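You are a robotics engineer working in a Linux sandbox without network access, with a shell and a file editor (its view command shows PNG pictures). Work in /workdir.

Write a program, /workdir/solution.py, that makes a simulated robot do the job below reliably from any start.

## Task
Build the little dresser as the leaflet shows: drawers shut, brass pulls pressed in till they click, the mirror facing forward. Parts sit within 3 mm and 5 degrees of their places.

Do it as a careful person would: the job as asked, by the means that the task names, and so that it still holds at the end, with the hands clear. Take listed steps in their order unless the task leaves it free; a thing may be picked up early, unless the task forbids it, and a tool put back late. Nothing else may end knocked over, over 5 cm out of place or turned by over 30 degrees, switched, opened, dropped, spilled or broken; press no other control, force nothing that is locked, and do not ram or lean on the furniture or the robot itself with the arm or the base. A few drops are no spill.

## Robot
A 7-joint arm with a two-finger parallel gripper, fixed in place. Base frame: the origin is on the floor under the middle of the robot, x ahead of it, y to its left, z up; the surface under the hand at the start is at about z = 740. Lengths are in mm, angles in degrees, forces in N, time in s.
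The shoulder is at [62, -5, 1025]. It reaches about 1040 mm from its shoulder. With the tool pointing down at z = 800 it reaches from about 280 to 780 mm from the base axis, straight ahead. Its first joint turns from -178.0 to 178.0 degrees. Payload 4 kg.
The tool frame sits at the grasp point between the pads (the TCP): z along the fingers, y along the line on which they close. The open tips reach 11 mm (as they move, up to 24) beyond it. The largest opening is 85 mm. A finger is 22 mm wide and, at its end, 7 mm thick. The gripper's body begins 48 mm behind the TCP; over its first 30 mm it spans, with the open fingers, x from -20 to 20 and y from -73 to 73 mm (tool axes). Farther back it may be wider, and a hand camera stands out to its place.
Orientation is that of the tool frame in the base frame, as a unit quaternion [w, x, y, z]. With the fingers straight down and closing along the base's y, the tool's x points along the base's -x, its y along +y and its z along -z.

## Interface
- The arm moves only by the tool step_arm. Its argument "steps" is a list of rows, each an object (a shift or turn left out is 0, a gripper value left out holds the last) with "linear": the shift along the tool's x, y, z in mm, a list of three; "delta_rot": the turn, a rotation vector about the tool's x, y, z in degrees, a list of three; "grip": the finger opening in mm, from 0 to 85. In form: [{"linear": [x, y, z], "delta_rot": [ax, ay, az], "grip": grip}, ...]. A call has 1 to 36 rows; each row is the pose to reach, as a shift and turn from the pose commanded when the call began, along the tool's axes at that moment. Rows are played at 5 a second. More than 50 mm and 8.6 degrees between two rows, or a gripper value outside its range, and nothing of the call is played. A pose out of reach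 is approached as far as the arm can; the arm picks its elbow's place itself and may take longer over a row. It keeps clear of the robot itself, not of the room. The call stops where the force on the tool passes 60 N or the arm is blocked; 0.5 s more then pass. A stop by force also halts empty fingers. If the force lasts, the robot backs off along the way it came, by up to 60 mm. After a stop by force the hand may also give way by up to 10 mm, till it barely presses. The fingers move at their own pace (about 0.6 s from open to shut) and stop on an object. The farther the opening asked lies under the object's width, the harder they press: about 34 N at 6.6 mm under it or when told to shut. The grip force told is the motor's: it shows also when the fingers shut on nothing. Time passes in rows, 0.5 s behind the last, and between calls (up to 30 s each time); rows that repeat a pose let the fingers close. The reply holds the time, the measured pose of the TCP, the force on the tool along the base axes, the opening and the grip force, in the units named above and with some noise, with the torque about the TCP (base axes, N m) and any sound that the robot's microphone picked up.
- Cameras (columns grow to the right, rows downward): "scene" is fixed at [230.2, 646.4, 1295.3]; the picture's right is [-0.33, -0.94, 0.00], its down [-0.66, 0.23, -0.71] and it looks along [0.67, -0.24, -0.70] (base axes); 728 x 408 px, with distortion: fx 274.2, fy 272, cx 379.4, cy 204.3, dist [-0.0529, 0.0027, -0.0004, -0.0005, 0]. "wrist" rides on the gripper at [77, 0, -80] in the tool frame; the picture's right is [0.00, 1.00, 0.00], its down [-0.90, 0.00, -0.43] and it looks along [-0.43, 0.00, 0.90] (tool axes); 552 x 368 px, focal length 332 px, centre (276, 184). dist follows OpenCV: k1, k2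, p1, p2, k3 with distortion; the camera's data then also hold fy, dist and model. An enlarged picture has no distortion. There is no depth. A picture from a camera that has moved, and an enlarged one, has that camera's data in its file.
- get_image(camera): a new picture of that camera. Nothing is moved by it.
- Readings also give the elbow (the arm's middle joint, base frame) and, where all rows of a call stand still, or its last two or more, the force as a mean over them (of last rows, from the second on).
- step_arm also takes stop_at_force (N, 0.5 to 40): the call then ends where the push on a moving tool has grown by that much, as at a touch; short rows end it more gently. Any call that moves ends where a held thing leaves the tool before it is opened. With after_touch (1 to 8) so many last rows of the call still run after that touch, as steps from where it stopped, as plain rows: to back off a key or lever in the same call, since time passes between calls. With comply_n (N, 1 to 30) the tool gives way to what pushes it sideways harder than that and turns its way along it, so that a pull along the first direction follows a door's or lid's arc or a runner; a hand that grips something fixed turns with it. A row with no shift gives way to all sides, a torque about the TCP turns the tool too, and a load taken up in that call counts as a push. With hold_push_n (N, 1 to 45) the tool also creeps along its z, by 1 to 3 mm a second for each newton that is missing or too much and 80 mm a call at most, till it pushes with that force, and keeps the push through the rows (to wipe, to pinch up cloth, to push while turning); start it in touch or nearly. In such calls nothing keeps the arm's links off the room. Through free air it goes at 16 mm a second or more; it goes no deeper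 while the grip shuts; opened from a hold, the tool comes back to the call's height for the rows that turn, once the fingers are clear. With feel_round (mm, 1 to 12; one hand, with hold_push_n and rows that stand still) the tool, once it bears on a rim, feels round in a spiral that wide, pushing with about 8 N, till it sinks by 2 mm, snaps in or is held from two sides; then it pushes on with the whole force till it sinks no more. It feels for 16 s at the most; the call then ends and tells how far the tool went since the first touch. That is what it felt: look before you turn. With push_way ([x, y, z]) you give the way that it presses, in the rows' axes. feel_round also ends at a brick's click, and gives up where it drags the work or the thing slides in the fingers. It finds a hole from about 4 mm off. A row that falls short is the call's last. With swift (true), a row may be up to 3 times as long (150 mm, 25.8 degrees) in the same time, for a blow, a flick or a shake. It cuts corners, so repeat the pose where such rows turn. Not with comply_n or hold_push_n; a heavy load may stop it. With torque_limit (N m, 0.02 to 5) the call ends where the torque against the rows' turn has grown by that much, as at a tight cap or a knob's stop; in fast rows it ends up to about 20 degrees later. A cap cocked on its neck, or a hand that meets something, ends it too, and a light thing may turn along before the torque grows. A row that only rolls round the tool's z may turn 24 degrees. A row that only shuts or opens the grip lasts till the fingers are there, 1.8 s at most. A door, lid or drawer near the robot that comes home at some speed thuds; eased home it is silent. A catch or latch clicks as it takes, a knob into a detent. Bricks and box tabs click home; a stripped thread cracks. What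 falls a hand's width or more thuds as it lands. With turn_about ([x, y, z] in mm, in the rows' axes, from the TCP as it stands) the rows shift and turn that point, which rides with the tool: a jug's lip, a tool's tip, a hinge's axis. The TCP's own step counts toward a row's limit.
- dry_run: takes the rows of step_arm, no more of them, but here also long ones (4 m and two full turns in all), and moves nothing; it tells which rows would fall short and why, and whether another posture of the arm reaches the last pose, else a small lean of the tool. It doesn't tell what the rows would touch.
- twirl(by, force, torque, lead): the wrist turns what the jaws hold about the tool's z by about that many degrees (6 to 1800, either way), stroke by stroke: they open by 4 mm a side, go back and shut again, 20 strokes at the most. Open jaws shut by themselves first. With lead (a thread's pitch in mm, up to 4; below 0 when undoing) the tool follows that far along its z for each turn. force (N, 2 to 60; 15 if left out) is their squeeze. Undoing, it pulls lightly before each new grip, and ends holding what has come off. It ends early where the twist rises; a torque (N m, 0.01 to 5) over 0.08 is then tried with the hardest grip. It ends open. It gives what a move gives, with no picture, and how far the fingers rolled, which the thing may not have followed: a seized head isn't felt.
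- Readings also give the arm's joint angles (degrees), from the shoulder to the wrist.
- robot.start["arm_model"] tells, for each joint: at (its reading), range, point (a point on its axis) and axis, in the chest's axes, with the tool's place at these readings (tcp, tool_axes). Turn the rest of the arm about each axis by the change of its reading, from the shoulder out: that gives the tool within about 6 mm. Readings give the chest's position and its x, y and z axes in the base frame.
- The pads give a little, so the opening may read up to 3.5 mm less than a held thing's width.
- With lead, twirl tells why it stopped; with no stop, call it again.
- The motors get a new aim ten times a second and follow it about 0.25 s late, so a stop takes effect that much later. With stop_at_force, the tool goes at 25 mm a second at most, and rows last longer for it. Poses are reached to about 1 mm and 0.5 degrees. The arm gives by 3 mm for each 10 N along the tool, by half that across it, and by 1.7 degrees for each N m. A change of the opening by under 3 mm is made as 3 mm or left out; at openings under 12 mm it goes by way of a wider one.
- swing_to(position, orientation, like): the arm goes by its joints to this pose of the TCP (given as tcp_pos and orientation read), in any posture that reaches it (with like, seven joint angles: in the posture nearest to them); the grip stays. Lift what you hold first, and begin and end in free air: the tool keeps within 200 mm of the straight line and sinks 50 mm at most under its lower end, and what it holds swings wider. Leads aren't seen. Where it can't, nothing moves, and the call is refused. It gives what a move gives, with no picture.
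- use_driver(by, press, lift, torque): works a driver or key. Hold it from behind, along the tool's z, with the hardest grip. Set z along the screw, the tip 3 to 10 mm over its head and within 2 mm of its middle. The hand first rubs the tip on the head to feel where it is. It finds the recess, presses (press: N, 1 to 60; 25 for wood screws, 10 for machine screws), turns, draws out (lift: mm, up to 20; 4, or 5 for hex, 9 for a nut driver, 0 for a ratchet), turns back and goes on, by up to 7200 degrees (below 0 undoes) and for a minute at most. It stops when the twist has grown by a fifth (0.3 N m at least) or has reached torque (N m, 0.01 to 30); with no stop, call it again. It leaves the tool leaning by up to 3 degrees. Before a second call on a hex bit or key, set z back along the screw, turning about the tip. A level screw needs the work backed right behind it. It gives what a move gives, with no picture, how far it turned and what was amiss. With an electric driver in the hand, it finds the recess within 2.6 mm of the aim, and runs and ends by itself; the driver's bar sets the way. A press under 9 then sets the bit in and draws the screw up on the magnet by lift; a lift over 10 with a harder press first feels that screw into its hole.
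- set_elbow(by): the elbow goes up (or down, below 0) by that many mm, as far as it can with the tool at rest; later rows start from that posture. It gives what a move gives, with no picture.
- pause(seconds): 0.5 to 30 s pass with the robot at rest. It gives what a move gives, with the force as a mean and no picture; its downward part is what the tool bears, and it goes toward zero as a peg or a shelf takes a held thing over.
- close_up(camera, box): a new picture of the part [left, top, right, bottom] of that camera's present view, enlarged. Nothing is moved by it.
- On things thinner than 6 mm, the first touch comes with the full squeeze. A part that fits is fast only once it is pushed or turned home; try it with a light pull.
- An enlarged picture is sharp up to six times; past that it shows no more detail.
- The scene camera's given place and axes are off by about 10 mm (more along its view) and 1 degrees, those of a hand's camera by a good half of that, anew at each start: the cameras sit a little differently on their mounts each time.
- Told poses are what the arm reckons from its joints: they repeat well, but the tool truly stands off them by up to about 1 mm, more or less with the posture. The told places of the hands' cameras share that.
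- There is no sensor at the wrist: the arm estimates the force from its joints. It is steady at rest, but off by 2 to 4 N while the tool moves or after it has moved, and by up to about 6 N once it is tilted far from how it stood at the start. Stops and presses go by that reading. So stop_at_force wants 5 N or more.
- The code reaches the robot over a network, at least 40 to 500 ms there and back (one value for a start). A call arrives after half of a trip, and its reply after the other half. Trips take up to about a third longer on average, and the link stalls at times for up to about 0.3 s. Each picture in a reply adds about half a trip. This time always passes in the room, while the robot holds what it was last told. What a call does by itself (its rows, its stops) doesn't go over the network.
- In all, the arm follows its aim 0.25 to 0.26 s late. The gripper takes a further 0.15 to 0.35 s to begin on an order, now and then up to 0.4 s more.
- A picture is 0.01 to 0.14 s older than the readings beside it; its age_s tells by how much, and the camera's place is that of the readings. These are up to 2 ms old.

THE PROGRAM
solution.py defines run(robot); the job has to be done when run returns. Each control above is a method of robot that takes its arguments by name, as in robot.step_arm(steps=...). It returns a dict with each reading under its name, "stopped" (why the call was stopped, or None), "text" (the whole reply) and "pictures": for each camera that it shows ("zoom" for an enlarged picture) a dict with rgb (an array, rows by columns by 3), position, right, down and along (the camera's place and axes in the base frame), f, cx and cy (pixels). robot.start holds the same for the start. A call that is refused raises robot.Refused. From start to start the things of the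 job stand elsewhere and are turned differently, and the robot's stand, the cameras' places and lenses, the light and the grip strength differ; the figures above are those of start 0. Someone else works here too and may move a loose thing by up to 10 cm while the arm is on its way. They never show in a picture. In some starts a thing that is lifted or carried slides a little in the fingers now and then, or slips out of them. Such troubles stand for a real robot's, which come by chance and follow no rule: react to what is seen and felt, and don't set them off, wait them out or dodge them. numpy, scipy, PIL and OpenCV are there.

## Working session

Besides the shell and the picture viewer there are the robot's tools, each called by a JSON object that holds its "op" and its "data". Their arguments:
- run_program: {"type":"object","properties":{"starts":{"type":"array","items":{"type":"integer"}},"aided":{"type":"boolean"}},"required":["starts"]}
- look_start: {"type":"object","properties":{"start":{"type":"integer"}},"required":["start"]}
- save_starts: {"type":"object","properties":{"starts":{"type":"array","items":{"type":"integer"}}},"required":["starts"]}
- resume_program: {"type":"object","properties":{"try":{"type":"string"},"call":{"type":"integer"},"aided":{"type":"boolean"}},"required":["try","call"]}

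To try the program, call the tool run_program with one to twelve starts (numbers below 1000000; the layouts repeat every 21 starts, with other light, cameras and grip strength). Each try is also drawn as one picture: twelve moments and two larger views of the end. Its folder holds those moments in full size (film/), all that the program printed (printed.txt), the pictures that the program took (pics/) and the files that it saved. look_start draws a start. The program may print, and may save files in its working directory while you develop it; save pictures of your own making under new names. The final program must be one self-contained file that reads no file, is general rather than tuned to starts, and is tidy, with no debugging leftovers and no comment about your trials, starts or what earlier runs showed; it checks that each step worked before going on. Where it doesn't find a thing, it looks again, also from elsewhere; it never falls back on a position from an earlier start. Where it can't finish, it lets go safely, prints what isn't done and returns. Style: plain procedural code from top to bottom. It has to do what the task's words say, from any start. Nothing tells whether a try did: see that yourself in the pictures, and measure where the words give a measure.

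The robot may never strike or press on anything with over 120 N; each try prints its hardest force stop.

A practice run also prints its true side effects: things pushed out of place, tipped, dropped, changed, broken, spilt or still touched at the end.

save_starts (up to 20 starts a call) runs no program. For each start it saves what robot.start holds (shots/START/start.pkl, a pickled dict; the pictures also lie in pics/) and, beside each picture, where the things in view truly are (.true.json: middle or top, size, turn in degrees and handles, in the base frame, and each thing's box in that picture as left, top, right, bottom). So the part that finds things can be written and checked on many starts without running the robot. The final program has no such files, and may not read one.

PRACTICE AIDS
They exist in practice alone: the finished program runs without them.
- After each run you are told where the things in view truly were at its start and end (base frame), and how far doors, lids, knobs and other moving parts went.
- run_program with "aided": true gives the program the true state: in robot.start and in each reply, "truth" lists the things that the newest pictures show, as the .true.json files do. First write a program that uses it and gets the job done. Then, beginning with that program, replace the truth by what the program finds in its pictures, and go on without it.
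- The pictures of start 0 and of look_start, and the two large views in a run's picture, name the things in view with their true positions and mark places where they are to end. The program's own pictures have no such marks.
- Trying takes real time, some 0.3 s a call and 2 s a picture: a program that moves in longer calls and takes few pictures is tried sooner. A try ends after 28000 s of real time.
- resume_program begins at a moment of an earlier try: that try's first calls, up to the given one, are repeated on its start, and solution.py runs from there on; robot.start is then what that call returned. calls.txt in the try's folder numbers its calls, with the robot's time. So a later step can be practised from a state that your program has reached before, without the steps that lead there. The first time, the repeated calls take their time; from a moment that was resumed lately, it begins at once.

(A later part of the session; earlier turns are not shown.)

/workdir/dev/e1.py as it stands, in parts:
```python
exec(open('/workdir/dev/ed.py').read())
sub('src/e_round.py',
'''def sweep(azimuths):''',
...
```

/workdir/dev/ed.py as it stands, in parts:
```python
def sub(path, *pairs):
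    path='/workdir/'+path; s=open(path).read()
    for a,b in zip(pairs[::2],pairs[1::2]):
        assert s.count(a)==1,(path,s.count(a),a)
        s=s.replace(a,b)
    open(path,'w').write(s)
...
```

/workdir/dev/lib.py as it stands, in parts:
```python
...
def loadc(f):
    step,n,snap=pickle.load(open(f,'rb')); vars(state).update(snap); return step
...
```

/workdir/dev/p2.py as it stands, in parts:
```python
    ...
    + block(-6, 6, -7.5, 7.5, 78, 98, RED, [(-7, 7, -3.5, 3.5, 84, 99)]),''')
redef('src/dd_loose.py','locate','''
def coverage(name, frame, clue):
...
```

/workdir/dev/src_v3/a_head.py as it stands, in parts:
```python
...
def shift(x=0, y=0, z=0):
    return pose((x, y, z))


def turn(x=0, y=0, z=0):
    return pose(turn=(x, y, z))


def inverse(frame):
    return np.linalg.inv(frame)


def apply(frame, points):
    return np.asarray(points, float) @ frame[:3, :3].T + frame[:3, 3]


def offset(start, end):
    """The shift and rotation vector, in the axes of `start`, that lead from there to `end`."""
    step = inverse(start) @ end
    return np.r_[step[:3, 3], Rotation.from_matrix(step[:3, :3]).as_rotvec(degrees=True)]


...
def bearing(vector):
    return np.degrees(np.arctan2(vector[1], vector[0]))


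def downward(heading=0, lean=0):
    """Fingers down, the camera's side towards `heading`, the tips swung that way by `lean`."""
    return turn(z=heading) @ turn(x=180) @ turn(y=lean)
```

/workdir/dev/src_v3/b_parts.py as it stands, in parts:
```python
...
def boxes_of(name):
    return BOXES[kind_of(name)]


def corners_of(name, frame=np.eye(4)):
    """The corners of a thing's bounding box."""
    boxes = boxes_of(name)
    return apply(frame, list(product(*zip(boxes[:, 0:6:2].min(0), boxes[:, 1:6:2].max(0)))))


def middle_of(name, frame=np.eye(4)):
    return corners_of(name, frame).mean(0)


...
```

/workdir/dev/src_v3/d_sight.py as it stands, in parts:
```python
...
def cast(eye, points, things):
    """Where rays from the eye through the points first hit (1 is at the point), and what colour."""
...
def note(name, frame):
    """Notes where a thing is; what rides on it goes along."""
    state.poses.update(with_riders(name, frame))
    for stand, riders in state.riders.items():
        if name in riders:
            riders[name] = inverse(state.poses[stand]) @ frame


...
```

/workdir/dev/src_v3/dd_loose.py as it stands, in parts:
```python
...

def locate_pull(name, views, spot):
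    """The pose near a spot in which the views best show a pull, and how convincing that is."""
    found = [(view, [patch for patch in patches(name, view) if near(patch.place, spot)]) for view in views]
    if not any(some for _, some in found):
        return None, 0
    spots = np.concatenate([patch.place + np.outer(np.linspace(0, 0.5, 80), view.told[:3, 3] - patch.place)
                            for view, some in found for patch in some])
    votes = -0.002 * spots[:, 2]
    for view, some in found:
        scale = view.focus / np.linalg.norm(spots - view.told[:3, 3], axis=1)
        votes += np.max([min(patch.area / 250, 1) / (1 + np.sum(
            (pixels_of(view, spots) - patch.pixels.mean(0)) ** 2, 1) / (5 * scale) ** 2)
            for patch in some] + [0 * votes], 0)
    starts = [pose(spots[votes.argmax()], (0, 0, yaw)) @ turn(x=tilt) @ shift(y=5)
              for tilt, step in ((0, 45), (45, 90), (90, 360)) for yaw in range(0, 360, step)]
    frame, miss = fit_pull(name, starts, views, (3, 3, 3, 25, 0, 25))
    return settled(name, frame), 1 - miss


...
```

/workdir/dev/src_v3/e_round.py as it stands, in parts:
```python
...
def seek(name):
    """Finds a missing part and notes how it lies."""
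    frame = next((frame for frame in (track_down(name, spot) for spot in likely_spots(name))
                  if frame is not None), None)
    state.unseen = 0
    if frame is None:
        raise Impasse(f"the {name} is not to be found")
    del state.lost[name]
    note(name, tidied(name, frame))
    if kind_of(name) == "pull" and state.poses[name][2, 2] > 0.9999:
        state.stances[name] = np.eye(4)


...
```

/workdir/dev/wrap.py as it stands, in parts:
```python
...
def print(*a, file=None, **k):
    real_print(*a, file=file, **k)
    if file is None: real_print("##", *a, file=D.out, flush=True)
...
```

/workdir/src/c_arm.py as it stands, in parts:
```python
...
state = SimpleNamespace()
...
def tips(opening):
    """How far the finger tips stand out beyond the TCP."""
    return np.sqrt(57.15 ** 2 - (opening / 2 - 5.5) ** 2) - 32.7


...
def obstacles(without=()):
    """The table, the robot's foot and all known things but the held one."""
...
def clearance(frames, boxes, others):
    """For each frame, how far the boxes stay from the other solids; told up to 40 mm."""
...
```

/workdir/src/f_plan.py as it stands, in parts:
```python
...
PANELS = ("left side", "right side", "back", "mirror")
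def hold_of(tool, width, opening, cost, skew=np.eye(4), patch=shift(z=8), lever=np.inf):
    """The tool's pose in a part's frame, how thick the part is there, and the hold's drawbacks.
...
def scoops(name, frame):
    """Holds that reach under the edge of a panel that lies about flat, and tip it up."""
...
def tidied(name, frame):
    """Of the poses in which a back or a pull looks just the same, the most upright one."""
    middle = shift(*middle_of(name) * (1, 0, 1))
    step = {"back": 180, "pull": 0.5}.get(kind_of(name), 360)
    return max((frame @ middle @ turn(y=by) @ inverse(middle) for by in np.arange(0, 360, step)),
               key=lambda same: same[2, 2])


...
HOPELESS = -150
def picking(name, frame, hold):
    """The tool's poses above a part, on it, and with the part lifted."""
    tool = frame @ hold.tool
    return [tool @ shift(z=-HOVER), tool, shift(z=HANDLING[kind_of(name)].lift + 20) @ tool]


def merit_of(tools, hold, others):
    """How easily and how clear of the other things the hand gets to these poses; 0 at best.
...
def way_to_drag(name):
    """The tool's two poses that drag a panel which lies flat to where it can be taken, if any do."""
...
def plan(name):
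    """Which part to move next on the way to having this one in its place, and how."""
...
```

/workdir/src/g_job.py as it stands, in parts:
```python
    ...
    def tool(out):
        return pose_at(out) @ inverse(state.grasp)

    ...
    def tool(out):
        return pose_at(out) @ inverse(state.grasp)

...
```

```bash
cd /workdir; export OMP_NUM_THREADS=1; for s in 107 108 110; do grep -n "##\|-- locate\|-- plan" runs/029_start$s/trace.txt | tail -12 | cut -c1-170; ls runs/029_start$s/c_* | tail -7 | xargs -n1 basename | xargs; done
```

```text
279:-- locate #704 back views 3 at [999. 129. 801.] up [-0.04 -0.16 -0.99] share 0.20 e -552.8 -728.4 103.0 -23.5 5s
288:-- locate #755 back views 1 at [143. 749. 838.] up [ 0.96  0.24 -0.14] share 0.28 e 44.2 149.4 21.1 59.0 1s
293:-- locate #765 back views 2 at [253. 664. 761.] up [-0.01 -1.    0.01] share 0.70 e 1.1 1.7 -0.7 -0.1 3s
298:-- locate #785 back views 4 at [155. 787. 740.] up [-0.97  0.06 -0.25] share 0.56 e 25.3 153.4 32.5 -6.5 6s
301:-- locate #801 back views 1 at [-272.  686.  817.] up [ 0.28 -0.13 -0.95] share 0.33 e 457.9 -237.9 110.3 -71.9 1s
302:-- locate #805 back views 2 at [-383.  814.  823.] up [-0.05 -0.77 -0.63] share 0.26 e -316.4 -395.4 416.2 7.0 3s
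305:-- locate #808 back views 3 at [-428.  756.  737.] up [ 0.34 -0.33  0.88] share 0.18 e -540.1 -423.8 20.2 -83.3 5s
307:-- locate #825 back views 3 at [ 752. -189.  827.] up [ 0.22 -0.28  0.94] share -0.12 e -241.4 -947.5 -157.8 4.7 5s
308:-- locate #838 back views 3 at [ 838. -229.  735.] up [0.   1.   0.02] share -0.00 e 217.6 -7.9 -1045.9 4.0 6s
309:## At the back: the back is not to be found.
324:## FAILED at back Trouble('the back could not be put in')
325:## calls 838 real 2181 s
c_0040_call.pkl c_0079_advance.pkl c_0104_advance.pkl c_0118_call.pkl c_0251_advance.pkl c_0251_call.pkl c_0552_call.pkl
92:-- locate #196 back views 4 at [160. 644. 759.] up [0.01 1.   0.  ] share 0.61 e -0.1 -3.9 2.7 -0.5 10s
94:-- plan #205 back -268 w6 tool [ 50.   0. 120. 178.  -0. -23.]  1s
95:## At the back: there is no way to take the back.
99:-- locate #218 back views 3 at [160. 644. 759.] up [ 0.01  1.   -0.01] share 0.67 e -0.2 -4.0 2.7 -0.7 7s
100:-- locate #238 back views 4 at [160. 644. 760.] up [ 0.   -1.   -0.01] share 0.55 e -0.0 2.7 -2.9 -0.4 8s
102:-- plan #247 back -268 w6 tool [-50.   0. 120.   0. 165.   0.]  1s
110:-- locate #271 back views 3 at [151. 662. 763.] up [-0.03  1.    0.02] share 0.61 e 0.3 -0.3 -1.5 -1.0 6s
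111:-- locate #291 back views 4 at [151. 663. 759.] up [ 0.02  1.   -0.  ] share 0.55 e -0.6 -4.1 2.5 -0.6 10s
112:-- plan #291 back -218 w6 tool [ 50.   0. 120. 178.  -0. -23.]  2s
113:## At the back: there is no way to take the back.
128:## FAILED at back Trouble('the back could not be put in')
129:## calls 291 real 959 s
c_0121_call.pkl c_0163_advance.pkl c_0163_call.pkl c_0205_advance.pkl c_0205_call.pkl c_0247_advance.pkl c_0291_advance.pkl
114:-- plan #177 back -218 w6 tool [ 50.   0. 120. 176.  -0. -39.]  2s
115:## At the back: there is no way to take the back.
119:-- locate #189 back views 3 at [557. 256. 854.] up [ 0.01 -0.08 -1.  ] share 0.30 e -18.0 -64.6 -85.9 -1.9 7s
121:-- locate #205 back views 4 at [574. 197. 762.] up [ 0.01 -1.   -0.01] share 0.62 e -0.8 0.8 0.7 0.4 9s
124:-- locate #219 back views 4 at [574. 197. 762.] up [ 0.   -1.    0.01] share 0.59 e 0.6 0.9 -0.5 0.5 10s
126:-- plan #226 back -218 w6 tool [-50.   0. 120.   0. 155.   0.]  2s
135:-- locate #247 back views 3 at [589. 170. 760.] up [0.01 1.   0.04] share 0.68 e 0.6 -2.5 -0.4 -0.4 6s
136:-- locate #261 back views 4 at [588. 170. 762.] up [ 0.   -1.    0.01] share 0.67 e 0.1 1.3 -0.5 -0.2 9s
137:-- plan #261 back -214 w6 tool [-50.   0. 120.   0. 160.   0.]  2s
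138:## At the back: there is no way to take the back.
153:## FAILED at back Trouble('the back could not be put in')
154:## calls 261 real 884 s
c_0108_call.pkl c_0144_advance.pkl c_0144_call.pkl c_0177_advance.pkl c_0177_call.pkl c_0226_advance.pkl c_0261_advance.pkl
```

```bash
cd /workdir; export OMP_NUM_THREADS=1; cat > dev/t2.py <<'E'
exec(open('/workdir/dev/lib.py').read())
for f in ('runs/029_start110/c_0226_advance.pkl','runs/029_start110/c_0261_advance.pkl','runs/029_start108/c_0291_advance.pkl','runs/029_start107/c_0251_advance.pkl'):
    loadc(f); name='back'
    frame, others = state.poses[name], obstacles(without=[name])
    print(f, offset(state.poses['rack'],frame@shift(*middle_of(name))), state.poses['rack'][:3,3])
    middle = middle_of(name, frame)
    spot = middle + (0, 0, 100 - 100 * cast(middle + (0, 0, 100), middle[None], {name: frame})[0][0])
    fingers = [downward(bearing(spot - state.shoulder) + heading, lean) for heading, lean in product((0, 90, 180, 270), (0, 15, -15, 30, -30))]
    starts = [shift(*spot - tips(0) * tool[:3, 2] + (0, 0, 11 * abs(tool[2, 0]))) @ tool for tool in fingers]
    print('starts', np.round([merit_of([shift(z=40)@s,s,s],hold_of(s,0,0,0),others) for s in starts]))
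    for far, angle in product((0,25, 45, 70, 100), range(0, 360, 30)):
        if far==0 and angle: continue
        by = apply(turn(z=angle), (far, 0, 0)); there = shift(*by) @ frame
        path = [shift(*share * by + (0, 0, 2)) @ frame for share in np.linspace(0.2, 1, 5)]
        ring = [shift(*middle + by + apply(turn(z=around), (25, 0, 0))) for around in range(0, 360, 45)]
        a,b=clearance(path, boxes_of(name), others).min(),clearance(ring, np.zeros((1, 6)), others).max()
        if a>-2 and b<13:
            sc=scoops(name,there)
            print(' ',far,angle,round(a,1),round(b,1),len(sc),round(max((merit_of(picking(name, there @ hold.skew, hold), hold, others) - hold.cost for hold in sc), default=-999)))
E
timeout 550 python3 dev/t2.py
```

```text
runs/029_start110/c_0226_advance.pkl [ 46.08   8.89  22.8  -67.83 -70.85  71.08] [567.   243.95 739.3 ]
starts [   0.    0.    0.    0.   -8.    0.    0.    0.    0. -232.    0.    0.    0. -200.    0.    0.    0.    0.    0.    0.]
  0 0 1.3 3.2 0 -999
  25 0 1.3 2.8 32 -28
  25 30 1.3 5.1 31 -28
  25 60 1.3 2.8 5 -37
  25 90 1.3 2.8 0 -999
  25 120 1.3 2.8 0 -999
  25 150 1.3 4.4 0 -999
  25 180 1.3 4.4 0 -999
  25 210 1.3 3.2 3 -62
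  25 240 1.3 3.2 6 -63
  25 270 1.3 5.8 10 -233
  25 300 1.3 2.8 10 -37
  25 330 1.3 5.3 28 -28
  45 0 1.3 2.8 35 -27
  45 30 1.3 2.8 39 -28
  45 60 1.3 4.8 34 -37
  45 90 1.3 2.8 0 -999
  45 120 1.3 4.6 0 -999
  45 150 1.3 2.8 7 -225
  45 180 1.3 5.4 23 -26
  45 210 1.3 5.3 30 -32
  45 240 1.3 2.8 20 -26
  45 270 1.3 2.8 22 -26
  45 300 1.3 2.8 35 -25
  45 330 1.3 2.8 29 -27
  70 0 1.3 5.8 42 -26
  70 30 1.3 4.8 45 -28
  70 60 1.3 3.0 43 -28
  70 90 1.3 2.8 0 -999
  70 120 1.3 3.2 1 -234
  70 150 1.3 5.1 16 -27
  70 180 1.3 5.0 23 -25
  70 210 1.3 2.8 41 -25
  70 300 1.3 9.8 34 -25
  70 330 1.3 5.3 43 -26
  100 150 0.9 7.1 17 -27
  100 210 1.3 5.4 43 -24
runs/029_start110/c_0261_advance.pkl [ 73.49  24.74  22.07 -67.44 -70.68  71.47] [567.04 244.14 739.58]
starts [   0.    0.    0.    0.  -10.    0.    0.    0.    0.    0.    0.    0.    0. -202.    0.    0.    0.    0.    0.    0.]
  0 0 0.4 3.4 8 -39
  25 0 0.4 4.6 30 -29
  25 30 0.2 2.9 30 -29
  25 60 0.1 5.1 32 -29
  25 90 0.1 5.6 6 -39
  25 120 0.1 3.9 0 -999
  25 150 0.2 2.1 1 -262
  25 180 0.4 3.1 8 -45
  25 210 0.4 2.1 20 -27
  25 240 0.4 4.9 19 -27
  25 270 -0.6 4.6 25 -27
  25 300 0.4 5.6 37 -27
  25 330 0.4 2.1 37 -27
  45 0 0.4 5.6 34 -28
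  45 30 0.1 5.5 37 -29
  45 60 0.1 5.6 35 -29
  45 90 0.1 3.6 3 -39
  45 120 0.1 3.4 0 -999
  45 150 0.1 3.4 0 -999
  45 180 0.4 4.1 10 -35
  45 210 0.4 5.2 21 -27
  45 330 0.4 5.1 38 -27
  70 30 0.1 10.5 42 -27
  70 60 0.1 3.6 41 -30
  70 90 0.1 2.4 3 -39
  70 120 0.1 5.3 0 -999
  70 150 0.1 2.1 20 -26
  70 180 0.4 5.3 32 -28
  100 60 0.1 3.7 51 -30
  100 90 0.1 2.1 5 -39
  100 120 0.1 2.1 1 -234
  100 150 0.1 2.9 23 -25
  100 180 0.4 5.1 35 -24
runs/029_start108/c_0291_advance.pkl [  8.48 -68.76  20.98  67.57  70.75  69.51] [194.17 716.93 737.87]
starts [  -2.   -2. -217.   -2. -231.   -2.   -2.   -2.   -2.   -6.   -2. -217.   -2. -231.   -2.   -2.   -2.   -2.   -6.   -2.]
runs/029_start107/c_0251_advance.pkl [ 58.9  -16.45  20.63  68.87  69.06  69.53] [226.82 720.08 739.6 ]
starts [  -3.   -3. -221.   -3. -235.   -3.   -3.   -3. -213.   -3.   -6. -221.   -3. -235.   -3.   -3.   -3.   -3.   -3. -213.]
  0 0 -0.9 3.9 1 -47
  25 0 -0.9 4.0 1 -256
  25 30 -0.9 0.7 0 -999
  25 60 -0.9 5.5 0 -999
  25 90 -0.9 0.7 0 -999
  25 120 -0.9 5.4 0 -999
  25 150 -0.9 4.4 0 -999
  25 180 -1.0 0.6 22 -29
  25 210 -1.0 3.2 22 -29
  25 240 -1.0 1.9 20 -29
  25 270 -0.9 5.0 20 -29
  25 300 -0.9 2.1 6 -29
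  25 330 -0.9 3.1 10 -29
  45 0 -0.9 0.7 9 -28
  45 30 -0.9 2.0 3 -39
  45 60 -0.9 1.6 3 -237
  45 90 -0.9 0.7 0 -999
  45 120 -0.9 4.8 0 -999
  45 150 -1.0 5.1 12 -30
  45 180 -1.0 5.3 21 -29
  45 210 -1.0 5.4 24 -29
  45 240 -1.0 3.1 24 -29
  45 270 -1.0 4.7 16 -30
  70 30 -0.9 5.0 13 -29
  70 60 -0.9 4.0 21 -49
  70 90 -0.9 4.6 5 -248
  70 120 -0.9 1.2 0 -999
  70 150 -1.0 3.9 13 -29
  70 180 -1.0 5.6 15 -29
  70 210 -1.0 12.2 25 -29
  70 240 -1.0 9.4 27 -29
  100 30 -0.9 8.7 12 -29
  100 60 -0.9 4.8 23 -30
  100 90 -0.9 2.8 28 -43
```

```bash
cd /workdir; export OMP_NUM_THREADS=1; cat > dev/e_.py <<'E'
exec(open('/workdir/dev/ed.py').read())
sub('src/dd_loose.py','''def locate_pull(name''','''def bedded(name, frame):
    """A part's pose, raised out of its support if it lies flat and seems to have sunk in."""
    flat = abs(frame[2, np.ptp(corners_of(name), axis=0).argmin()]) > 0.99
    frames = [shift(z=up) @ frame for up in np.arange(0, 6 * flat + 0.1, 0.25)]
    return frames[np.argmax(clearance(frames, boxes_of(name), obstacles(without=[name])) > -0.5)]


def locate_pull(name''')
sub('src/e_round.py','''    note(name, tidied(name, frame))
''','''    note(name, tidied(name, bedded(name, frame) if name in PANELS else frame))
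''')
E
python3 dev/e_.py; cat > dev/t2.py <<'E'
exec(open('/workdir/dev/lib.py').read())
for f in ('runs/029_start110/c_0177_advance.pkl','runs/029_start110/c_0226_advance.pkl','runs/029_start110/c_0261_advance.pkl','runs/029_start108/c_0205_advance.pkl','runs/029_start108/c_0291_advance.pkl','runs/029_start107/c_0251_advance.pkl'):
    loadc(f); name='back'
    note(name,bedded(name,state.poses[name]))
    print(f, offset(state.poses['rack'],state.poses[name]@shift(*middle_of(name))))
    for k in range(3):
        p=plan(name)[1]; print('  ',round(p.merit))
        if p.merit>HOPELESS: break
        e=way_to_drag(name)
        if not e: print('   no drag'); break
        by=e[1]@inverse(e[0]); print('   drag',by[:3,3]); note(name,by@state.poses[name])
E
timeout 550 python3 dev/t2.py
```

```text
runs/029_start110/c_0177_advance.pkl [ 46.34   8.57  23.65  70.17 -67.08 -68.01]
   -218
   drag [-45.  -0.   0.]
   -35
runs/029_start110/c_0226_advance.pkl [ 46.08   8.89  23.05 -67.83 -70.85  71.08]
   -218
   drag [ 22.5  -38.97   0.  ]
   -35
runs/029_start110/c_0261_advance.pkl [ 73.49  24.74  23.32 -67.44 -70.68  71.47]
   -107
runs/029_start108/c_0205_advance.pkl [ 28.94 -75.03  23.77  68.11 -70.79 -69.78]
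   -268
   drag [-22.5   38.97   0.  ]
   -35
runs/029_start108/c_0291_advance.pkl [  8.47 -68.76  24.73  67.57  70.75  69.51]
   -215
   drag [-0. 25.  0.]
   -33
runs/029_start107/c_0251_advance.pkl [ 58.9  -16.46  23.13  68.87  69.06  69.53]
   -217
   drag [-25.   0.   0.]
   -48
```

```bash
cd /workdir; sed -n '/plan #144/,/plan #261/p' runs/029_start110/trace.txt | cut -c1-150
```

```text
-- plan #144 back -218 w6 tool [-50.   0. 120.   0. 155.   0.]  2s
## At the back: there is no way to take the back.
-- recover #144 lost ['back'] held None
 #145 withdraw g30 at [486.0, 92.9, 1073.3] F [ 0  0 -2] w 29.9  
 v156 rack refine 0.78/1017 -0.1 -0.0 -0.8 -0.0 0.0 -0.0 e -0.1 1.1 -0.8 0.1
-- locate #156 back views 3 at [574. 197. 763.] up [0.01 1.   0.02] share 0.67 e -0.8 0.3 -0.6 0.5 5s
-- locate #170 back views 4 at [573. 197. 762.] up [ 0.    1.   -0.01] share 0.63 e 0.3 -1.4 0.6 0.4 10s
!#171 views_from swing_to at [580.4, 76.8, 1091.1] F [-1  3 -5] w 29.9  
 v177 plinth refine 0.88/584 -0.1 0.0 -0.3 -0.0 0.1 -0.0 e 0.5 -0.4 0.7 0.1
-- plan #177 back -218 w6 tool [ 50.   0. 120. 176.  -0. -39.]  2s
## At the back: there is no way to take the back.
-- recover #177 lost ['back'] held None
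 #178 withdraw g30 at [486.1, 92.4, 1072.3] F [-1  2 -1] w 29.9  
 v189 rack refine 0.78/1014 0.1 -0.1 -0.7 -0.0 -0.0 -0.0 e -0.0 1.0 -0.7 0.1
-- locate #189 back views 3 at [557. 256. 854.] up [ 0.01 -0.08 -1.  ] share 0.30 e -18.0 -64.6 -85.9 -1.9 7s
!#202 views_from swing_to at [527.1, 248.0, 1091.6] F [-1  1 -4] w 29.9  
-- locate #205 back views 4 at [574. 197. 762.] up [ 0.01 -1.   -0.01] share 0.62 e -0.8 0.8 0.7 0.4 9s
!#207 views_from swing_to at [561.6, 192.7, 1008.6] F [-4  3 -3] w 29.9  
!#208 views_from pause at [561.4, 192.6, 1008.3] F [-4  2 -3] w 29.9  
-- locate #219 back views 4 at [574. 197. 762.] up [ 0.   -1.    0.01] share 0.59 e 0.6 0.9 -0.5 0.5 10s
 v226 plinth refine 0.88/576 0.0 -0.1 -0.6 -0.0 0.1 0.0 e 0.6 -0.5 0.4 0.1
-- plan #226 back -218 w6 tool [-50.   0. 120.   0. 155.   0.]  2s
 #227 drag g0 at [486.5, 91.9, 1072.8] F [ 0  1 -1] w 0.0  
!#228 drag swing_to at [573.3, 198.1, 829.6] F [-1  2 -4] w 0.0  
!#230 drag [ 0. -0. 44.] at [573.5, 197.5, 790.0] F [-3  2 -2] w 0.0 stopped in row 30: touch 
 #231 drag [-0.   0.   1.2] at [573.7, 197.5, 790.0] F [-3  2  0] w 0.0  
!#232 drag [ 6.9 44.5 -0.1] at [596.0, 158.3, 790.0] F [-4  2  0] w 0.0  
 #233 drag [  0.1  -0.1 -40. ] at [596.7, 158.5, 828.9] F [ 0  1 -1] w 0.0  
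 #234 drag g60 at [596.6, 158.5, 828.7] F [ 0  1 -1] w 59.5  
 v247 rack refine 0.75/1211 -0.2 0.0 -0.4 -0.0 -0.0 0.1 
-- locate #247 back views 3 at [589. 170. 760.] up [0.01 1.   0.04] share 0.68 e 0.6 -2.5 -0.4 -0.4 6s
-- locate #261 back views 4 at [588. 170. 762.] up [ 0.   -1.    0.01] share 0.67 e 0.1 1.3 -0.5 -0.2 9s
-- plan #261 back -214 w6 tool [-50.   0. 120.   0. 160.   0.]  2s
```

```bash
cd /workdir; cp -r src dev/src_v4; python3 dev/mk.py noov; awk 'length>110' src/*.py | wc -l; awk 'length>100' src/*.py | wc -l; df -h . | tail -1; du -sh runs
```

```text
2652 lines
10
97
/dev/vda        252G  7.8G   74G  10% /
6.2G	runs
```

{"op": "run_program", "data": {"starts": [134,135,136,137,138,139,140,141,142,143,144,145], "aided": true}}

```text
start 134: the program ran to its end; ended at 1541 s after 642 calls; force stops 0; side effects: none; picture: runs/030_start134/film.png
truly, at the start (base frame, mm): dresser plinth middle [566.0, 59.0, 751.0], turned 176.0 degrees; left dresser side middle [586.0, 248.0, 821.0], turned -84.0 degrees; right dresser side middle [592.0, 191.0, 821.0], turned -84.0 degrees; back panel middle [576.0, 319.0, 810.0], turned 6.0 degrees; little drawer middle [340.0, -138.0, 760.0], turned -83.0 degrees; little drawer middle [490.0, -193.0, 760.0], turned -87.0 degrees; little drawer middle [388.0, -384.0, 760.0], turned 168.0 degrees; dresser top middle [367.0, 287.0, 758.0], turned -100.0 degrees; mirror post middle [696.0, -311.0, 793.0], turned -124.0 degrees; mirror post middle [668.0, -352.0, 793.0], turned -124.0 degrees; framed mirror middle [570.0, 378.0, 796.0], turned 6.0 degrees; brass pull middle [671.0, -143.0, 755.0], turned -113.0 degrees; brass pull middle [655.0, -180.0, 755.0], turned -113.0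 degrees; brass pull middle [640.0, -217.0, 755.0], turned -113.0 degrees; panel rack middle [580.0, 283.0, 750.0], turned -84.0 degrees
truly, at the end (base frame, mm): dresser plinth middle [566.0, 59.0, 751.0], turned 176.0 degrees; left dresser side middle [480.0, 69.0, 822.0], turned -4.0 degrees; little drawer middle [565.0, 50.0, 866.0], turned -4.0 degrees; little drawer middle [567.0, 50.0, 782.0], turned -4.0 degrees; little drawer middle [567.0, 50.0, 824.0], turned -4.0 degrees; dresser top middle [566.0, 61.0, 908.0], turned -4.0 degrees; mirror post middle [499.0, 102.0, 947.0], turned -4.0 degrees; mirror post middle [639.0, 93.0, 947.0], turned 176.0 degrees; framed mirror middle [569.0, 97.0, 976.0], turned -4.0 degrees; brass pull middle [563.0, -9.0, 783.0], turned -4.0 degrees; brass pull middle [563.0, -9.0, 825.0], turned -4.0 degrees; brass pull middle [561.0, -9.0, 867.0], turned -4.0 degrees; dresser leaflet middle [830.0, 52.0, 873.0], turned -92.0 degrees; knob holder middle [655.0, -180.0, 746.0], turned -113.0 degrees
At the pull 1: the pull 1 slipped out of the fingers.
At the pull 1: the pull 1 slipped out of the fingers.
At the post 2: the post 2 slipped out of the fingers.
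The dresser is built.
calls 642 real 2373 s

start 135: the program ran to its end; ended at 1400 s after 574 calls; force stops 0; side effects: none; picture: runs/030_start135/film.png
truly, at the start (base frame, mm): dresser plinth middle [455.0, -28.0, 751.0], turned -74.0 degrees; left dresser side middle [556.0, 212.0, 821.0], turned -92.0 degrees; right dresser side middle [555.0, 156.0, 821.0], turned -92.0 degrees; back panel middle [556.0, 284.0, 810.0], turned -2.0 degrees; little drawer middle [326.0, -275.0, 760.0], turned -88.0 degrees; little drawer middle [494.0, -275.0, 760.0], turned -87.0 degrees; little drawer middle [454.0, -477.0, 760.0], turned -165.0 degrees; dresser top middle [332.0, 230.0, 758.0], turned -88.0 degrees; mirror post middle [675.0, -339.0, 793.0], turned -85.0 degrees; mirror post middle [680.0, -388.0, 793.0], turned -85.0 degrees; framed mirror middle [558.0, 344.0, 796.0], turned -2.0 degrees; brass pull middle [604.0, -119.0, 755.0], turned -99.0 degrees; brass pull middle [598.0, -159.0, 755.0], turned -99.0 degrees; brass pull middle [592.0, -198.0, 755.0], turned -99.0 degrees; panel rack middle [555.0, 248.0, 750.0], turned -92.0 degrees; knob holder middle [598.0, -159.0, 746.0], turned -99.0 degrees
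truly, at the end (base frame, mm): dresser plinth middle [455.0, -28.0, 751.0], turned -74.0 degrees; left dresser side middle [474.0, -113.0, 822.0], turned 106.0 degrees; right dresser side middle [428.0, 54.0, 822.0], turned 106.0 degrees; back panel middle [403.0, -43.0, 825.0], turned 106.0 degrees; little drawer middle [464.0, -25.0, 782.0], turned 106.0 degrees; little drawer middle [464.0, -26.0, 824.0], turned 106.0 degrees; dresser top middle [454.0, -28.0, 908.0], turned 105.0 degrees; mirror post middle [437.0, -106.0, 947.0], turned -75.0 degrees; mirror post middle [400.0, 30.0, 947.0], turned 105.0 degrees; framed mirror middle [419.0, -38.0, 976.0], turned 105.0 degrees; knob holder middle [598.0, -158.0, 746.0], turned -99.0 degrees; dresser leaflet middle [814.0, -58.0, 873.0], turned -91.0 degrees
At the pull 1: the fingers missed the pull 1.
At the pull 1: the pull 1 is not where it was.
The dresser is built.
calls 574 real 2263 s

start 136: the program ran to its end; ended at 1341 s after 556 calls; force stops 0; side effects: none; picture: runs/030_start136/film.png
truly, at the start (base frame, mm): dresser plinth middle [283.0, 408.0, 751.0], turned 40.0 degrees; left dresser side middle [210.0, 646.0, 821.0], turned -39.0 degrees; right dresser side middle [254.0, 610.0, 821.0], turned -39.0 degrees; back panel middle [153.0, 690.0, 810.0], turned 51.0 degrees; little drawer middle [409.0, 164.0, 760.0], turned -48.0 degrees; little drawer middle [512.0, 264.0, 760.0], turned -38.0 degrees; little drawer middle [620.0, 125.0, 760.0], turned -136.0 degrees; dresser top middle [41.0, 512.0, 758.0], turned -51.0 degrees; mirror post middle [663.0, 302.0, 793.0], turned -61.0 degrees; mirror post middle [687.0, 258.0, 793.0], turned -61.0 degrees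; framed mirror middle [107.0, 728.0, 796.0], turned 51.0 degrees; brass pull middle [491.0, 468.0, 755.0], turned -45.0 degrees; brass pull middle [519.0, 439.0, 755.0], turned -45.0 degrees; brass pull middle [547.0, 411.0, 755.0], turned -45.0 degrees; knob holder middle [519.0, 439.0, 746.0], turned -45.0 degrees
truly, at the end (base frame, mm): dresser plinth middle [283.0, 408.0, 751.0], turned 40.0 degrees; left dresser side middle [353.0, 460.0, 822.0], turned -140.0 degrees; right dresser side middle [219.0, 350.0, 822.0], turned -140.0 degrees; back panel middle [318.0, 367.0, 825.0], turned -140.0 degrees; little drawer middle [278.0, 416.0, 782.0], turned -140.0 degrees; little drawer middle [278.0, 416.0, 824.0], turned -140.0 degrees; little drawer middle [278.0, 415.0, 866.0], turned -140.0 degrees; dresser top middle [284.0, 408.0, 908.0], turned -140.0 degrees; mirror post middle [253.0, 335.0, 947.0], turned 40.0 degrees; mirror post middle [362.0, 424.0, 947.0], turned 40.0 degrees; framed mirror middle [309.0, 380.0, 976.0], turned -141.0 degrees; brass pull middle [240.0, 461.0, 783.0], turned -140.0 degrees; brass pull middle [240.0, 461.0, 825.0], turned -140.0 degrees; brass pull middle [240.0, 461.0, 867.0], turned -140.0 degrees; knob holder middle [518.0, 441.0, 746.0], turned -44.0 degrees; dresser leaflet middle [659.0, 542.0, 873.0], turned -42.0 degrees
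At the top: the fingers missed the top.
The dresser is built.
calls 553 real 2168 s

start 137: the program ran to its end; ended at 349 s after 150 calls; force stops 0; side effects: none; picture: runs/030_start137/film.png
truly, at the start (base frame, mm): dresser plinth middle [408.0, 158.0, 751.0], turned 15.0 degrees; left dresser side middle [608.0, 379.0, 821.0], turned -91.0 degrees; right dresser side middle [607.0, 322.0, 821.0], turned -91.0 degrees; back panel middle [607.0, 451.0, 810.0], turned -1.0 degrees; little drawer middle [346.0, -118.0, 760.0], turned -84.0 degrees; little drawer middle [497.0, -85.0, 760.0], turned -90.0 degrees; little drawer middle [417.0, -304.0, 760.0], turned -178.0 degrees; dresser top middle [394.0, 442.0, 758.0], turned -83.0 degrees; mirror post middle [605.0, -86.0, 793.0], turned -98.0 degrees; mirror post middle [598.0, -135.0, 793.0], turned -98.0 degrees; framed mirror middle [608.0, 511.0, 796.0], turned -1.0 degrees; brass pull middle [674.0, -1.0, 755.0], turned -91.0 degrees; brass pull middle [673.0, -41.0, 755.0], turned -91.0 degrees; brass pull middle [672.0, -81.0, 755.0], turned -91.0 degrees; knob holder middle [673.0, -41.0, 746.0], turned -91.0 degrees; post holder middle [602.0, -111.0, 748.0], turned -98.0 degrees
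truly, at the end (base frame, mm): dresser plinth middle [408.0, 158.0, 751.0], turned 15.0 degrees; left dresser side middle [608.0, 379.0, 821.0], turned -91.0 degrees; right dresser side middle [607.0, 322.0, 821.0], turned -91.0 degrees; back panel middle [607.0, 451.0, 810.0], turned -1.0 degrees; little drawer middle [346.0, -118.0, 760.0], turned -84.0 degrees; little drawer middle [497.0, -85.0, 760.0], turned -90.0 degrees; little drawer middle [417.0, -304.0, 760.0], turned -178.0 degrees; dresser top middle [394.0, 442.0, 758.0], turned -83.0 degrees; mirror post middle [605.0, -86.0, 793.0], turned -98.0 degrees; mirror post middle [598.0, -135.0, 793.0], turned -98.0 degrees; framed mirror middle [608.0, 511.0, 796.0], turned -1.0 degrees; brass pull middle [674.0, -1.0, 755.0], turned -91.0 degrees; brass pull middle [673.0, -41.0, 755.0], turned -91.0 degrees; brass pull middle [672.0, -81.0, 755.0], turned -91.0 degrees
Stopped, since the views of the plinth do not agree. Not put in: right side, left side, back, drawer 1, drawer 2, drawer 3, top, pull 1, pull 2, pull 3, post 1, post 2, mirror.
FAILED at prep Refused('85.2 is not a number from 0 to 85')
calls 149 real 852 s

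start 138: the program ran to its end; ended at 1213 s after 516 calls; force stops 0; side effects: none; picture: runs/030_start138/film.png
truly, at the start (base frame, mm): dresser plinth middle [359.0, 56.0, 751.0], turned -167.0 degrees; left dresser side middle [526.0, 296.0, 821.0], turned -96.0 degrees; right dresser side middle [520.0, 239.0, 821.0], turned -96.0 degrees; back panel middle [532.0, 367.0, 810.0], turned -6.0 degrees; little drawer middle [278.0, -217.0, 760.0], turned -99.0 degrees; little drawer middle [459.0, -214.0, 760.0], turned -93.0 degrees; little drawer middle [390.0, -437.0, 760.0], turned -159.0 degrees; dresser top middle [317.0, 446.0, 758.0], turned 85.0 degrees; mirror post middle [556.0, -311.0, 793.0], turned -88.0 degrees; mirror post middle [557.0, -361.0, 793.0], turned -88.0 degrees; framed mirror middle [539.0, 427.0, 796.0], turned -6.0 degrees; brass pull middle [561.0, -147.0, 755.0], turned -88.0 degrees; brass pull middle [562.0, -187.0, 755.0], turned -88.0 degrees; brass pull middle [564.0, -226.0, 755.0], turned -88.0 degrees; dresser leaflet middle [731.0, -128.0, 873.0], turned -100.0 degrees; knob holder middle [562.0, -187.0, 746.0], turned -88.0 degrees
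truly, at the end (base frame, mm): dresser plinth middle [359.0, 56.0, 751.0], turned -167.0 degrees; left dresser side middle [273.0, 40.0, 822.0], turned 13.0 degrees; right dresser side middle [442.0, 79.0, 822.0], turned 13.0 degrees; back panel middle [347.0, 108.0, 825.0], turned 13.0 degrees; little drawer middle [362.0, 47.0, 782.0], turned 13.0 degrees; little drawer middle [361.0, 47.0, 866.0], turned 13.0 degrees; little drawer middle [361.0, 47.0, 824.0], turned 13.0 degrees; dresser top middle [359.0, 57.0, 908.0], turned 13.0 degrees; mirror post middle [283.0, 77.0, 947.0], turned 13.0 degrees; mirror post middle [419.0, 109.0, 947.0], turned 13.0 degrees; framed mirror middle [352.0, 93.0, 976.0], turned 13.0 degrees; brass pull middle [375.0, -11.0, 783.0], turned 13.0 degrees; brass pull middle [374.0, -11.0, 825.0], turned 13.0 degrees; brass pull middle [374.0, -11.0, 867.0], turned 13.0 degrees; knob holder middle [563.0, -186.0, 746.0], turned -87.0 degrees; dresser leaflet middle [731.0, -128.0, 873.0], turned -100.0 degrees
At the drawer 1: the fingers were stopped on their way to the drawer 3.
The dresser is built.
calls 516 real 2118 s

start 139: the program ran to its end; ended at 1076 s after 470 calls; force stops 0; side effects: none; picture: runs/030_start139/film.png
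truly, at the start (base frame, mm): dresser plinth middle [410.0, 447.0, 751.0], turned 55.0 degrees; left dresser side middle [264.0, 622.0, 821.0], turned -58.0 degrees; right dresser side middle [295.0, 574.0, 821.0], turned -58.0 degrees; back panel middle [225.0, 682.0, 810.0], turned 32.0 degrees; little drawer middle [445.0, 128.0, 760.0], turned -49.0 degrees; little drawer middle [553.0, 256.0, 760.0], turned -45.0 degrees; little drawer middle [689.0, 22.0, 760.0], turned -153.0 degrees; dresser top middle [34.0, 522.0, 758.0], turned -65.0 degrees; mirror post middle [795.0, 271.0, 793.0], turned -76.0 degrees; mirror post middle [807.0, 222.0, 793.0], turned -76.0 degrees; framed mirror middle [193.0, 732.0, 796.0], turned 32.0 degrees; brass pull middle [605.0, 353.0, 755.0], turned -40.0 degrees; brass pull middle [636.0, 327.0, 755.0], turned -40.0 degrees; brass pull middle [666.0, 302.0, 755.0], turned -40.0 degrees; panel rack middle [244.0, 651.0, 750.0], turned -58.0 degrees
truly, at the end (base frame, mm): dresser plinth middle [410.0, 447.0, 751.0], turned 55.0 degrees; left dresser side middle [356.0, 379.0, 822.0], turned 54.0 degrees; right dresser side middle [457.0, 520.0, 822.0], turned 54.0 degrees; back panel middle [366.0, 479.0, 825.0], turned 55.0 degrees; little drawer middle [417.0, 441.0, 866.0], turned 54.0 degrees; little drawer middle [417.0, 441.0, 782.0], turned 54.0 degrees; little drawer middle [417.0, 442.0, 824.0], turned 55.0 degrees; dresser top middle [409.0, 447.0, 908.0], turned 55.0 degrees; mirror post middle [338.0, 411.0, 947.0], turned 54.0 degrees; mirror post middle [420.0, 526.0, 947.0], turned 55.0 degrees; framed mirror middle [378.0, 468.0, 976.0], turned 54.0 degrees; brass pull middle [465.0, 406.0, 783.0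], turned 54.0 degrees; brass pull middle [466.0, 407.0, 825.0], turned 55.0 degrees; brass pull middle [465.0, 407.0, 867.0], turned 54.0 degrees; dresser leaflet middle [684.0, 525.0, 873.0], turned -42.0 degrees; knob holder middle [637.0, 327.0, 746.0], turned -40.0 degrees
The dresser is built.
calls 470 real 1909 s

start 140: the program ran to its end; ended at 1474 s after 585 calls; force stops 0; side effects: none; picture: runs/030_start140/film.png
truly, at the start (base frame, mm): dresser plinth middle [508.0, 112.0, 751.0], turned 18.0 degrees; left dresser side middle [596.0, 339.0, 821.0], turned -85.0 degrees; right dresser side middle [602.0, 283.0, 821.0], turned -85.0 degrees; back panel middle [588.0, 410.0, 810.0], turned 5.0 degrees; little drawer middle [331.0, -112.0, 760.0], turned -96.0 degrees; little drawer middle [494.0, -123.0, 760.0], turned -85.0 degrees; little drawer middle [400.0, -315.0, 760.0], turned 177.0 degrees; dresser top middle [349.0, 371.0, 758.0], turned 98.0 degrees; mirror post middle [634.0, -214.0, 793.0], turned -78.0 degrees; mirror post middle [644.0, -263.0, 793.0], turned -78.0 degrees; framed mirror middle [582.0, 470.0, 796.0], turned 5.0 degrees; brass pull middle [626.0, -34.0, 755.0], turned -98.0 degrees; brass pull middle [620.0, -74.0, 755.0], turned -98.0 degrees; brass pull middle [615.0, -114.0, 755.0], turned -98.0 degrees; knob holder middle [620.0, -74.0, 746.0], turned -98.0 degrees; post holder middle [639.0, -239.0, 748.0], turned -78.0 degrees
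truly, at the end (base frame, mm): dresser plinth middle [508.0, 112.0, 751.0], turned 18.0 degrees; left dresser side middle [592.0, 134.0, 822.0], turned -162.0 degrees; right dresser side middle [427.0, 81.0, 822.0], turned -162.0 degrees; back panel middle [525.0, 61.0, 825.0], turned -162.0 degrees; little drawer middle [505.0, 120.0, 866.0], turned -162.0 degrees; little drawer middle [505.0, 120.0, 824.0], turned -162.0 degrees; little drawer middle [505.0, 120.0, 782.0], turned -162.0 degrees; dresser top middle [509.0, 111.0, 908.0], turned -162.0 degrees; mirror post middle [452.0, 53.0, 947.0], turned 18.0 degrees; mirror post middle [587.0, 97.0, 947.0], turned 18.0 degrees; framed mirror middle [522.0, 76.0, 976.0], turned -162.0 degrees; brass pull middle [487.0, 177.0, 783.0], turned -162.0 degrees; brass pull middle [486.0, 176.0, 825.0], turned -162.0 degrees; brass pull middle [487.0, 176.0, 867.0], turned -162.0 degrees; dresser leaflet middle [799.0, -11.0, 873.0], turned -86.0 degrees; knob holder middle [621.0, -74.0, 746.0], turned -99.0 degrees
The dresser is built.
calls 585 real 2388 s

start 141: the program ran to its end; ended at 1338 s after 507 calls; force stops 0; side effects: none; picture: runs/030_start141/film.png
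truly, at the start (base frame, mm): dresser plinth middle [267.0, 384.0, 751.0], turned 156.0 degrees; left dresser side middle [211.0, 661.0, 821.0], turned -49.0 degrees; right dresser side middle [249.0, 618.0, 821.0], turned -49.0 degrees; back panel middle [163.0, 714.0, 810.0], turned 41.0 degrees; little drawer middle [400.0, 158.0, 760.0], turned -53.0 degrees; little drawer middle [509.0, 264.0, 760.0], turned -50.0 degrees; little drawer middle [629.0, 96.0, 760.0], turned -125.0 degrees; dresser top middle [21.0, 549.0, 758.0], turned -59.0 degrees; mirror post middle [643.0, 288.0, 793.0], turned -42.0 degrees; mirror post middle [680.0, 254.0, 793.0], turned -42.0 degrees; framed mirror middle [124.0, 760.0, 796.0], turned 41.0 degrees; brass pull middle [534.0, 418.0, 755.0], turned -51.0 degrees; brass pull middle [559.0, 387.0, 755.0], turned -51.0 degrees; panel rack middle [187.0, 687.0, 750.0], turned -49.0 degrees
truly, at the end (base frame, mm): dresser plinth middle [267.0, 384.0, 751.0], turned 156.0 degrees; left dresser side middle [345.0, 345.0, 822.0], turned 156.0 degrees; right dresser side middle [186.0, 415.0, 822.0], turned 156.0 degrees; back panel middle [245.0, 335.0, 825.0], turned 156.0 degrees; little drawer middle [272.0, 391.0, 824.0], turned 156.0 degrees; little drawer middle [272.0, 391.0, 782.0], turned 156.0 degrees; dresser top middle [267.0, 383.0, 908.0], turned 156.0 degrees; mirror post middle [188.0, 377.0, 947.0], turned -24.0 degrees; mirror post middle [316.0, 321.0, 947.0], turned -24.0 degrees; framed mirror middle [251.0, 350.0, 976.0], turned 156.0 degrees; brass pull middle [296.0, 446.0, 825.0], turned 156.0 degrees; brass pull middle [296.0, 445.0, 867.0], turned 156.0 degrees; dresser leaflet middle [608.0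, 556.0, 873.0], turned -41.0 degrees; knob holder middle [560.0, 386.0, 746.0], turned -51.0 degrees
The dresser is built.
calls 506 real 2172 s

start 142: the program ran to its end; ended at 1240 s after 525 calls; force stops 0; side effects: none; picture: runs/030_start142/film.png
truly, at the start (base frame, mm): dresser plinth middle [530.0, -23.0, 751.0], turned -115.0 degrees; left dresser side middle [568.0, 256.0, 821.0], turned -85.0 degrees; right dresser side middle [573.0, 199.0, 821.0], turned -85.0 degrees; back panel middle [559.0, 327.0, 810.0], turned 5.0 degrees; little drawer middle [292.0, -179.0, 760.0], turned -95.0 degrees; little drawer middle [442.0, -267.0, 760.0], turned -91.0 degrees; little drawer middle [343.0, -490.0, 760.0], turned 154.0 degrees; dresser top middle [355.0, 307.0, 758.0], turned -87.0 degrees; mirror post middle [626.0, -362.0, 793.0], turned -113.0 degrees; mirror post middle [607.0, -408.0, 793.0], turned -113.0 degrees; framed mirror middle [554.0, 387.0, 796.0], turned 5.0 degrees; brass pull middle [586.0, -217.0, 755.0], turned -98.0 degrees; brass pull middle [581.0, -256.0, 755.0], turned -98.0 degrees; brass pull middle [576.0, -296.0, 755.0], turned -98.0 degrees; dresser leaflet middle [766.0, -81.0, 873.0], turned -87.0 degrees; knob holder middle [581.0, -256.0, 746.0], turned -98.0 degrees
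truly, at the end (base frame, mm): dresser plinth middle [530.0, -23.0, 751.0], turned -115.0 degrees; left dresser side middle [571.0, 54.0, 822.0], turned -115.0 degrees; right dresser side middle [497.0, -103.0, 822.0], turned -115.0 degrees; back panel middle [579.0, -46.0, 825.0], turned -115.0 degrees; little drawer middle [522.0, -20.0, 866.0], turned -115.0 degrees; little drawer middle [522.0, -19.0, 824.0], turned -115.0 degrees; little drawer middle [522.0, -19.0, 782.0], turned -115.0 degrees; dresser top middle [531.0, -23.0, 908.0], turned -115.0 degrees; mirror post middle [594.0, 24.0, 947.0], turned -115.0 degrees; mirror post middle [535.0, -102.0, 947.0], turned -115.0 degrees; framed mirror middle [565.0, -39.0, 976.0], turned -115.0 degrees; brass pull middle [469.0, 6.0, 783.0], turned -115.0 degrees; brass pull middle [469.0, 6.0, 825.0], turned -115.0 degrees; brass pull middle [468.0, 5.0, 867.0], turned -115.0 degrees; dresser leaflet middle [766.0, -81.0, 873.0], turned -87.0 degrees; knob holder middle [581.0, -257.0, 746.0], turned -99.0 degrees
The dresser is built.
calls 525 real 2067 s

start 143: the program ran to its end; ended at 307 s after 157 calls; force stops 0; side effects: none; picture: runs/030_start143/film.png
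truly, at the start (base frame, mm): dresser plinth middle [358.0, 475.0, 751.0], turned -21.0 degrees; left dresser side middle [195.0, 693.0, 821.0], turned -30.0 degrees; right dresser side middle [244.0, 664.0, 821.0], turned -30.0 degrees; back panel middle [132.0, 727.0, 810.0], turned 60.0 degrees; little drawer middle [331.0, 218.0, 760.0], turned -49.0 degrees; little drawer middle [512.0, 265.0, 760.0], turned -43.0 degrees; little drawer middle [598.0, 76.0, 760.0], turned -139.0 degrees; dresser top middle [45.0, 494.0, 758.0], turned -50.0 degrees; mirror post middle [635.0, 282.0, 793.0], turned -46.0 degrees; mirror post middle [670.0, 246.0, 793.0], turned -46.0 degrees; framed mirror middle [80.0, 757.0, 796.0], turned 60.0 degrees; brass pull middle [519.0, 389.0, 755.0], turned -43.0 degrees; brass pull middle [549.0, 362.0, 755.0], turned -43.0 degrees; brass pull middle [578.0, 335.0, 755.0], turned -43.0 degrees; knob holder middle [549.0, 362.0, 746.0], turned -43.0 degrees; post holder middle [652.0, 264.0, 748.0], turned -46.0 degrees
truly, at the end (base frame, mm): dresser plinth middle [358.0, 475.0, 751.0], turned -21.0 degrees; left dresser side middle [195.0, 693.0, 821.0], turned -30.0 degrees; right dresser side middle [244.0, 664.0, 821.0], turned -30.0 degrees; back panel middle [132.0, 727.0, 810.0], turned 60.0 degrees; little drawer middle [331.0, 218.0, 760.0], turned -49.0 degrees; little drawer middle [512.0, 265.0, 760.0], turned -43.0 degrees; little drawer middle [598.0, 76.0, 760.0], turned -139.0 degrees; dresser top middle [45.0, 494.0, 758.0], turned -50.0 degrees; mirror post middle [635.0, 282.0, 793.0], turned -46.0 degrees; mirror post middle [670.0, 246.0, 793.0], turned -46.0 degrees; framed mirror middle [80.0, 757.0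, 796.0], turned 60.0 degrees; brass pull middle [519.0, 389.0, 755.0], turned -43.0 degrees; brass pull middle [549.0, 362.0, 755.0], turned -43.0 degrees; brass pull middle [578.0, 335.0, 755.0], turned -43.0 degrees; dresser leaflet middle [642.0, 512.0, 873.0], turned -46.0 degrees; knob holder middle [549.0, 362.0, 746.0], turned -43.0 degrees
Stopped, since the views of the plinth do not agree. Not put in: right side, left side, back, drawer 1, drawer 2, drawer 3, top, pull 1, pull 2, pull 3, post 1, post 2, mirror.
FAILED at prep Refused('85.1 is not a number from 0 to 85')
calls 155 real 852 s

start 144: the program ran to its end; ended at 1623 s after 579 calls; force stops 0; side effects: none; picture: runs/030_start144/film.png
truly, at the start (base frame, mm): dresser plinth middle [445.0, 129.0, 751.0], turned -99.0 degrees; left dresser side middle [595.0, 412.0, 821.0], turned -74.0 degrees; right dresser side middle [611.0, 358.0, 821.0], turned -74.0 degrees; back panel middle [573.0, 480.0, 810.0], turned 16.0 degrees; little drawer middle [333.0, -119.0, 760.0], turned -86.0 degrees; little drawer middle [481.0, -112.0, 760.0], turned -94.0 degrees; little drawer middle [368.0, -320.0, 760.0], turned 178.0 degrees; dresser top middle [364.0, 452.0, 758.0], turned -88.0 degrees; mirror post middle [652.0, -242.0, 793.0], turned -58.0 degrees; mirror post middle [678.0, -284.0, 793.0], turned -58.0 degrees; framed mirror middle [556.0, 538.0, 796.0], turned 16.0 degrees; brass pull middle [623.0, -17.0, 755.0], turned -105.0 degrees; brass pull middle [612.0, -56.0, 755.0], turned -105.0 degrees; brass pull middle [602.0, -94.0, 755.0], turned -105.0 degrees; post holder middle [665.0, -263.0, 748.0], turned -58.0 degrees; knob holder middle [612.0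, -56.0, 746.0], turned -105.0 degrees
truly, at the end (base frame, mm): dresser plinth middle [445.0, 129.0, 751.0], turned -99.0 degrees; left dresser side middle [428.0, 44.0, 822.0], turned 81.0 degrees; right dresser side middle [454.0, 215.0, 822.0], turned 81.0 degrees; back panel middle [392.0, 137.0, 825.0], turned 81.0 degrees; little drawer middle [454.0, 129.0, 866.0], turned 81.0 degrees; little drawer middle [453.0, 127.0, 824.0], turned 81.0 degrees; little drawer middle [454.0, 127.0, 782.0], turned 81.0 degrees; dresser top middle [444.0, 129.0, 908.0], turned 81.0 degrees; mirror post middle [418.0, 204.0, 947.0], turned -99.0 degrees; mirror post middle [397.0, 65.0, 947.0], turned -99.0 degrees; framed mirror middle [407.0, 133.0, 976.0], turned 81.0 degrees; brass pull middle [512.0, 118.0, 783.0], turned 81.0 degrees; brass pull middle [512.0, 119.0, 825.0], turned 81.0 degrees; brass pull middle [512.0, 120.0, 867.0], turned 81.0 degrees; dresser leaflet middle [779.0, 57.0, 873.0], turned -91.0 degrees; knob holder middle [612.0, -56.0, 746.0], turned -104.0 degrees
At the top: the top slipped out of the fingers.
The dresser is built.
calls 579 real 2534 s

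start 145: the program ran to its end; ended at 1474 s after 638 calls; force stops 0; side effects: none; picture: runs/030_start145/film.png
truly, at the start (base frame, mm): dresser plinth middle [340.0, 372.0, 751.0], turned -70.0 degrees; left dresser side middle [218.0, 659.0, 821.0], turned -33.0 degrees; right dresser side middle [266.0, 628.0, 821.0], turned -33.0 degrees; back panel middle [157.0, 696.0, 810.0], turned 57.0 degrees; little drawer middle [429.0, 125.0, 760.0], turned -45.0 degrees; little drawer middle [545.0, 233.0, 760.0], turned -51.0 degrees; little drawer middle [576.0, 9.0, 760.0], turned -132.0 degrees; dresser top middle [47.0, 510.0, 758.0], turned -42.0 degrees; mirror post middle [727.0, 255.0, 793.0], turned -42.0 degrees; mirror post middle [764.0, 221.0, 793.0], turned -42.0 degrees; framed mirror middle [107.0, 729.0, 796.0], turned 57.0 degrees; brass pull middle [544.0, 392.0, 755.0], turned -46.0 degrees; brass pull middle [572.0, 363.0, 755.0], turned -46.0 degrees; brass pull middle [600.0, 334.0, 755.0], turned -46.0 degrees
truly, at the end (base frame, mm): dresser plinth middle [340.0, 372.0, 751.0], turned -70.0 degrees; left dresser side middle [366.0, 289.0, 822.0], turned 110.0 degrees; right dresser side middle [307.0, 452.0, 822.0], turned 110.0 degrees; little drawer middle [349.0, 375.0, 866.0], turned 110.0 degrees; little drawer middle [352.0, 376.0, 782.0], turned 110.0 degrees; little drawer middle [349.0, 374.0, 824.0], turned 110.0 degrees; dresser top middle [339.0, 372.0, 908.0], turned 110.0 degrees; mirror post middle [339.0, 291.0, 952.0], turned 109.0 degrees; mirror post middle [280.0, 426.0, 947.0], turned 110.0 degrees; framed mirror middle [306.0, 357.0, 967.0], turned 111.0 degrees; brass pull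 middle [408.0, 396.0, 783.0], turned 110.0 degrees; brass pull middle [405.0, 394.0, 825.0], turned 110.0 degrees; brass pull middle [405.0, 395.0, 867.0], turned 110.0 degrees; dresser leaflet middle [630.0, 523.0, 873.0], turned -39.0 degrees; knob holder middle [572.0, 363.0, 746.0], turned -46.0 degrees
At the top: the fingers missed the top.
At the mirror: the mirror met something on its way in.
At the mirror: the mirror could not be set down.
At the mirror: the mirror could not be set down.
Not quite in place: drawer 1, post 1, mirror.
calls 637 real 2435 s
```

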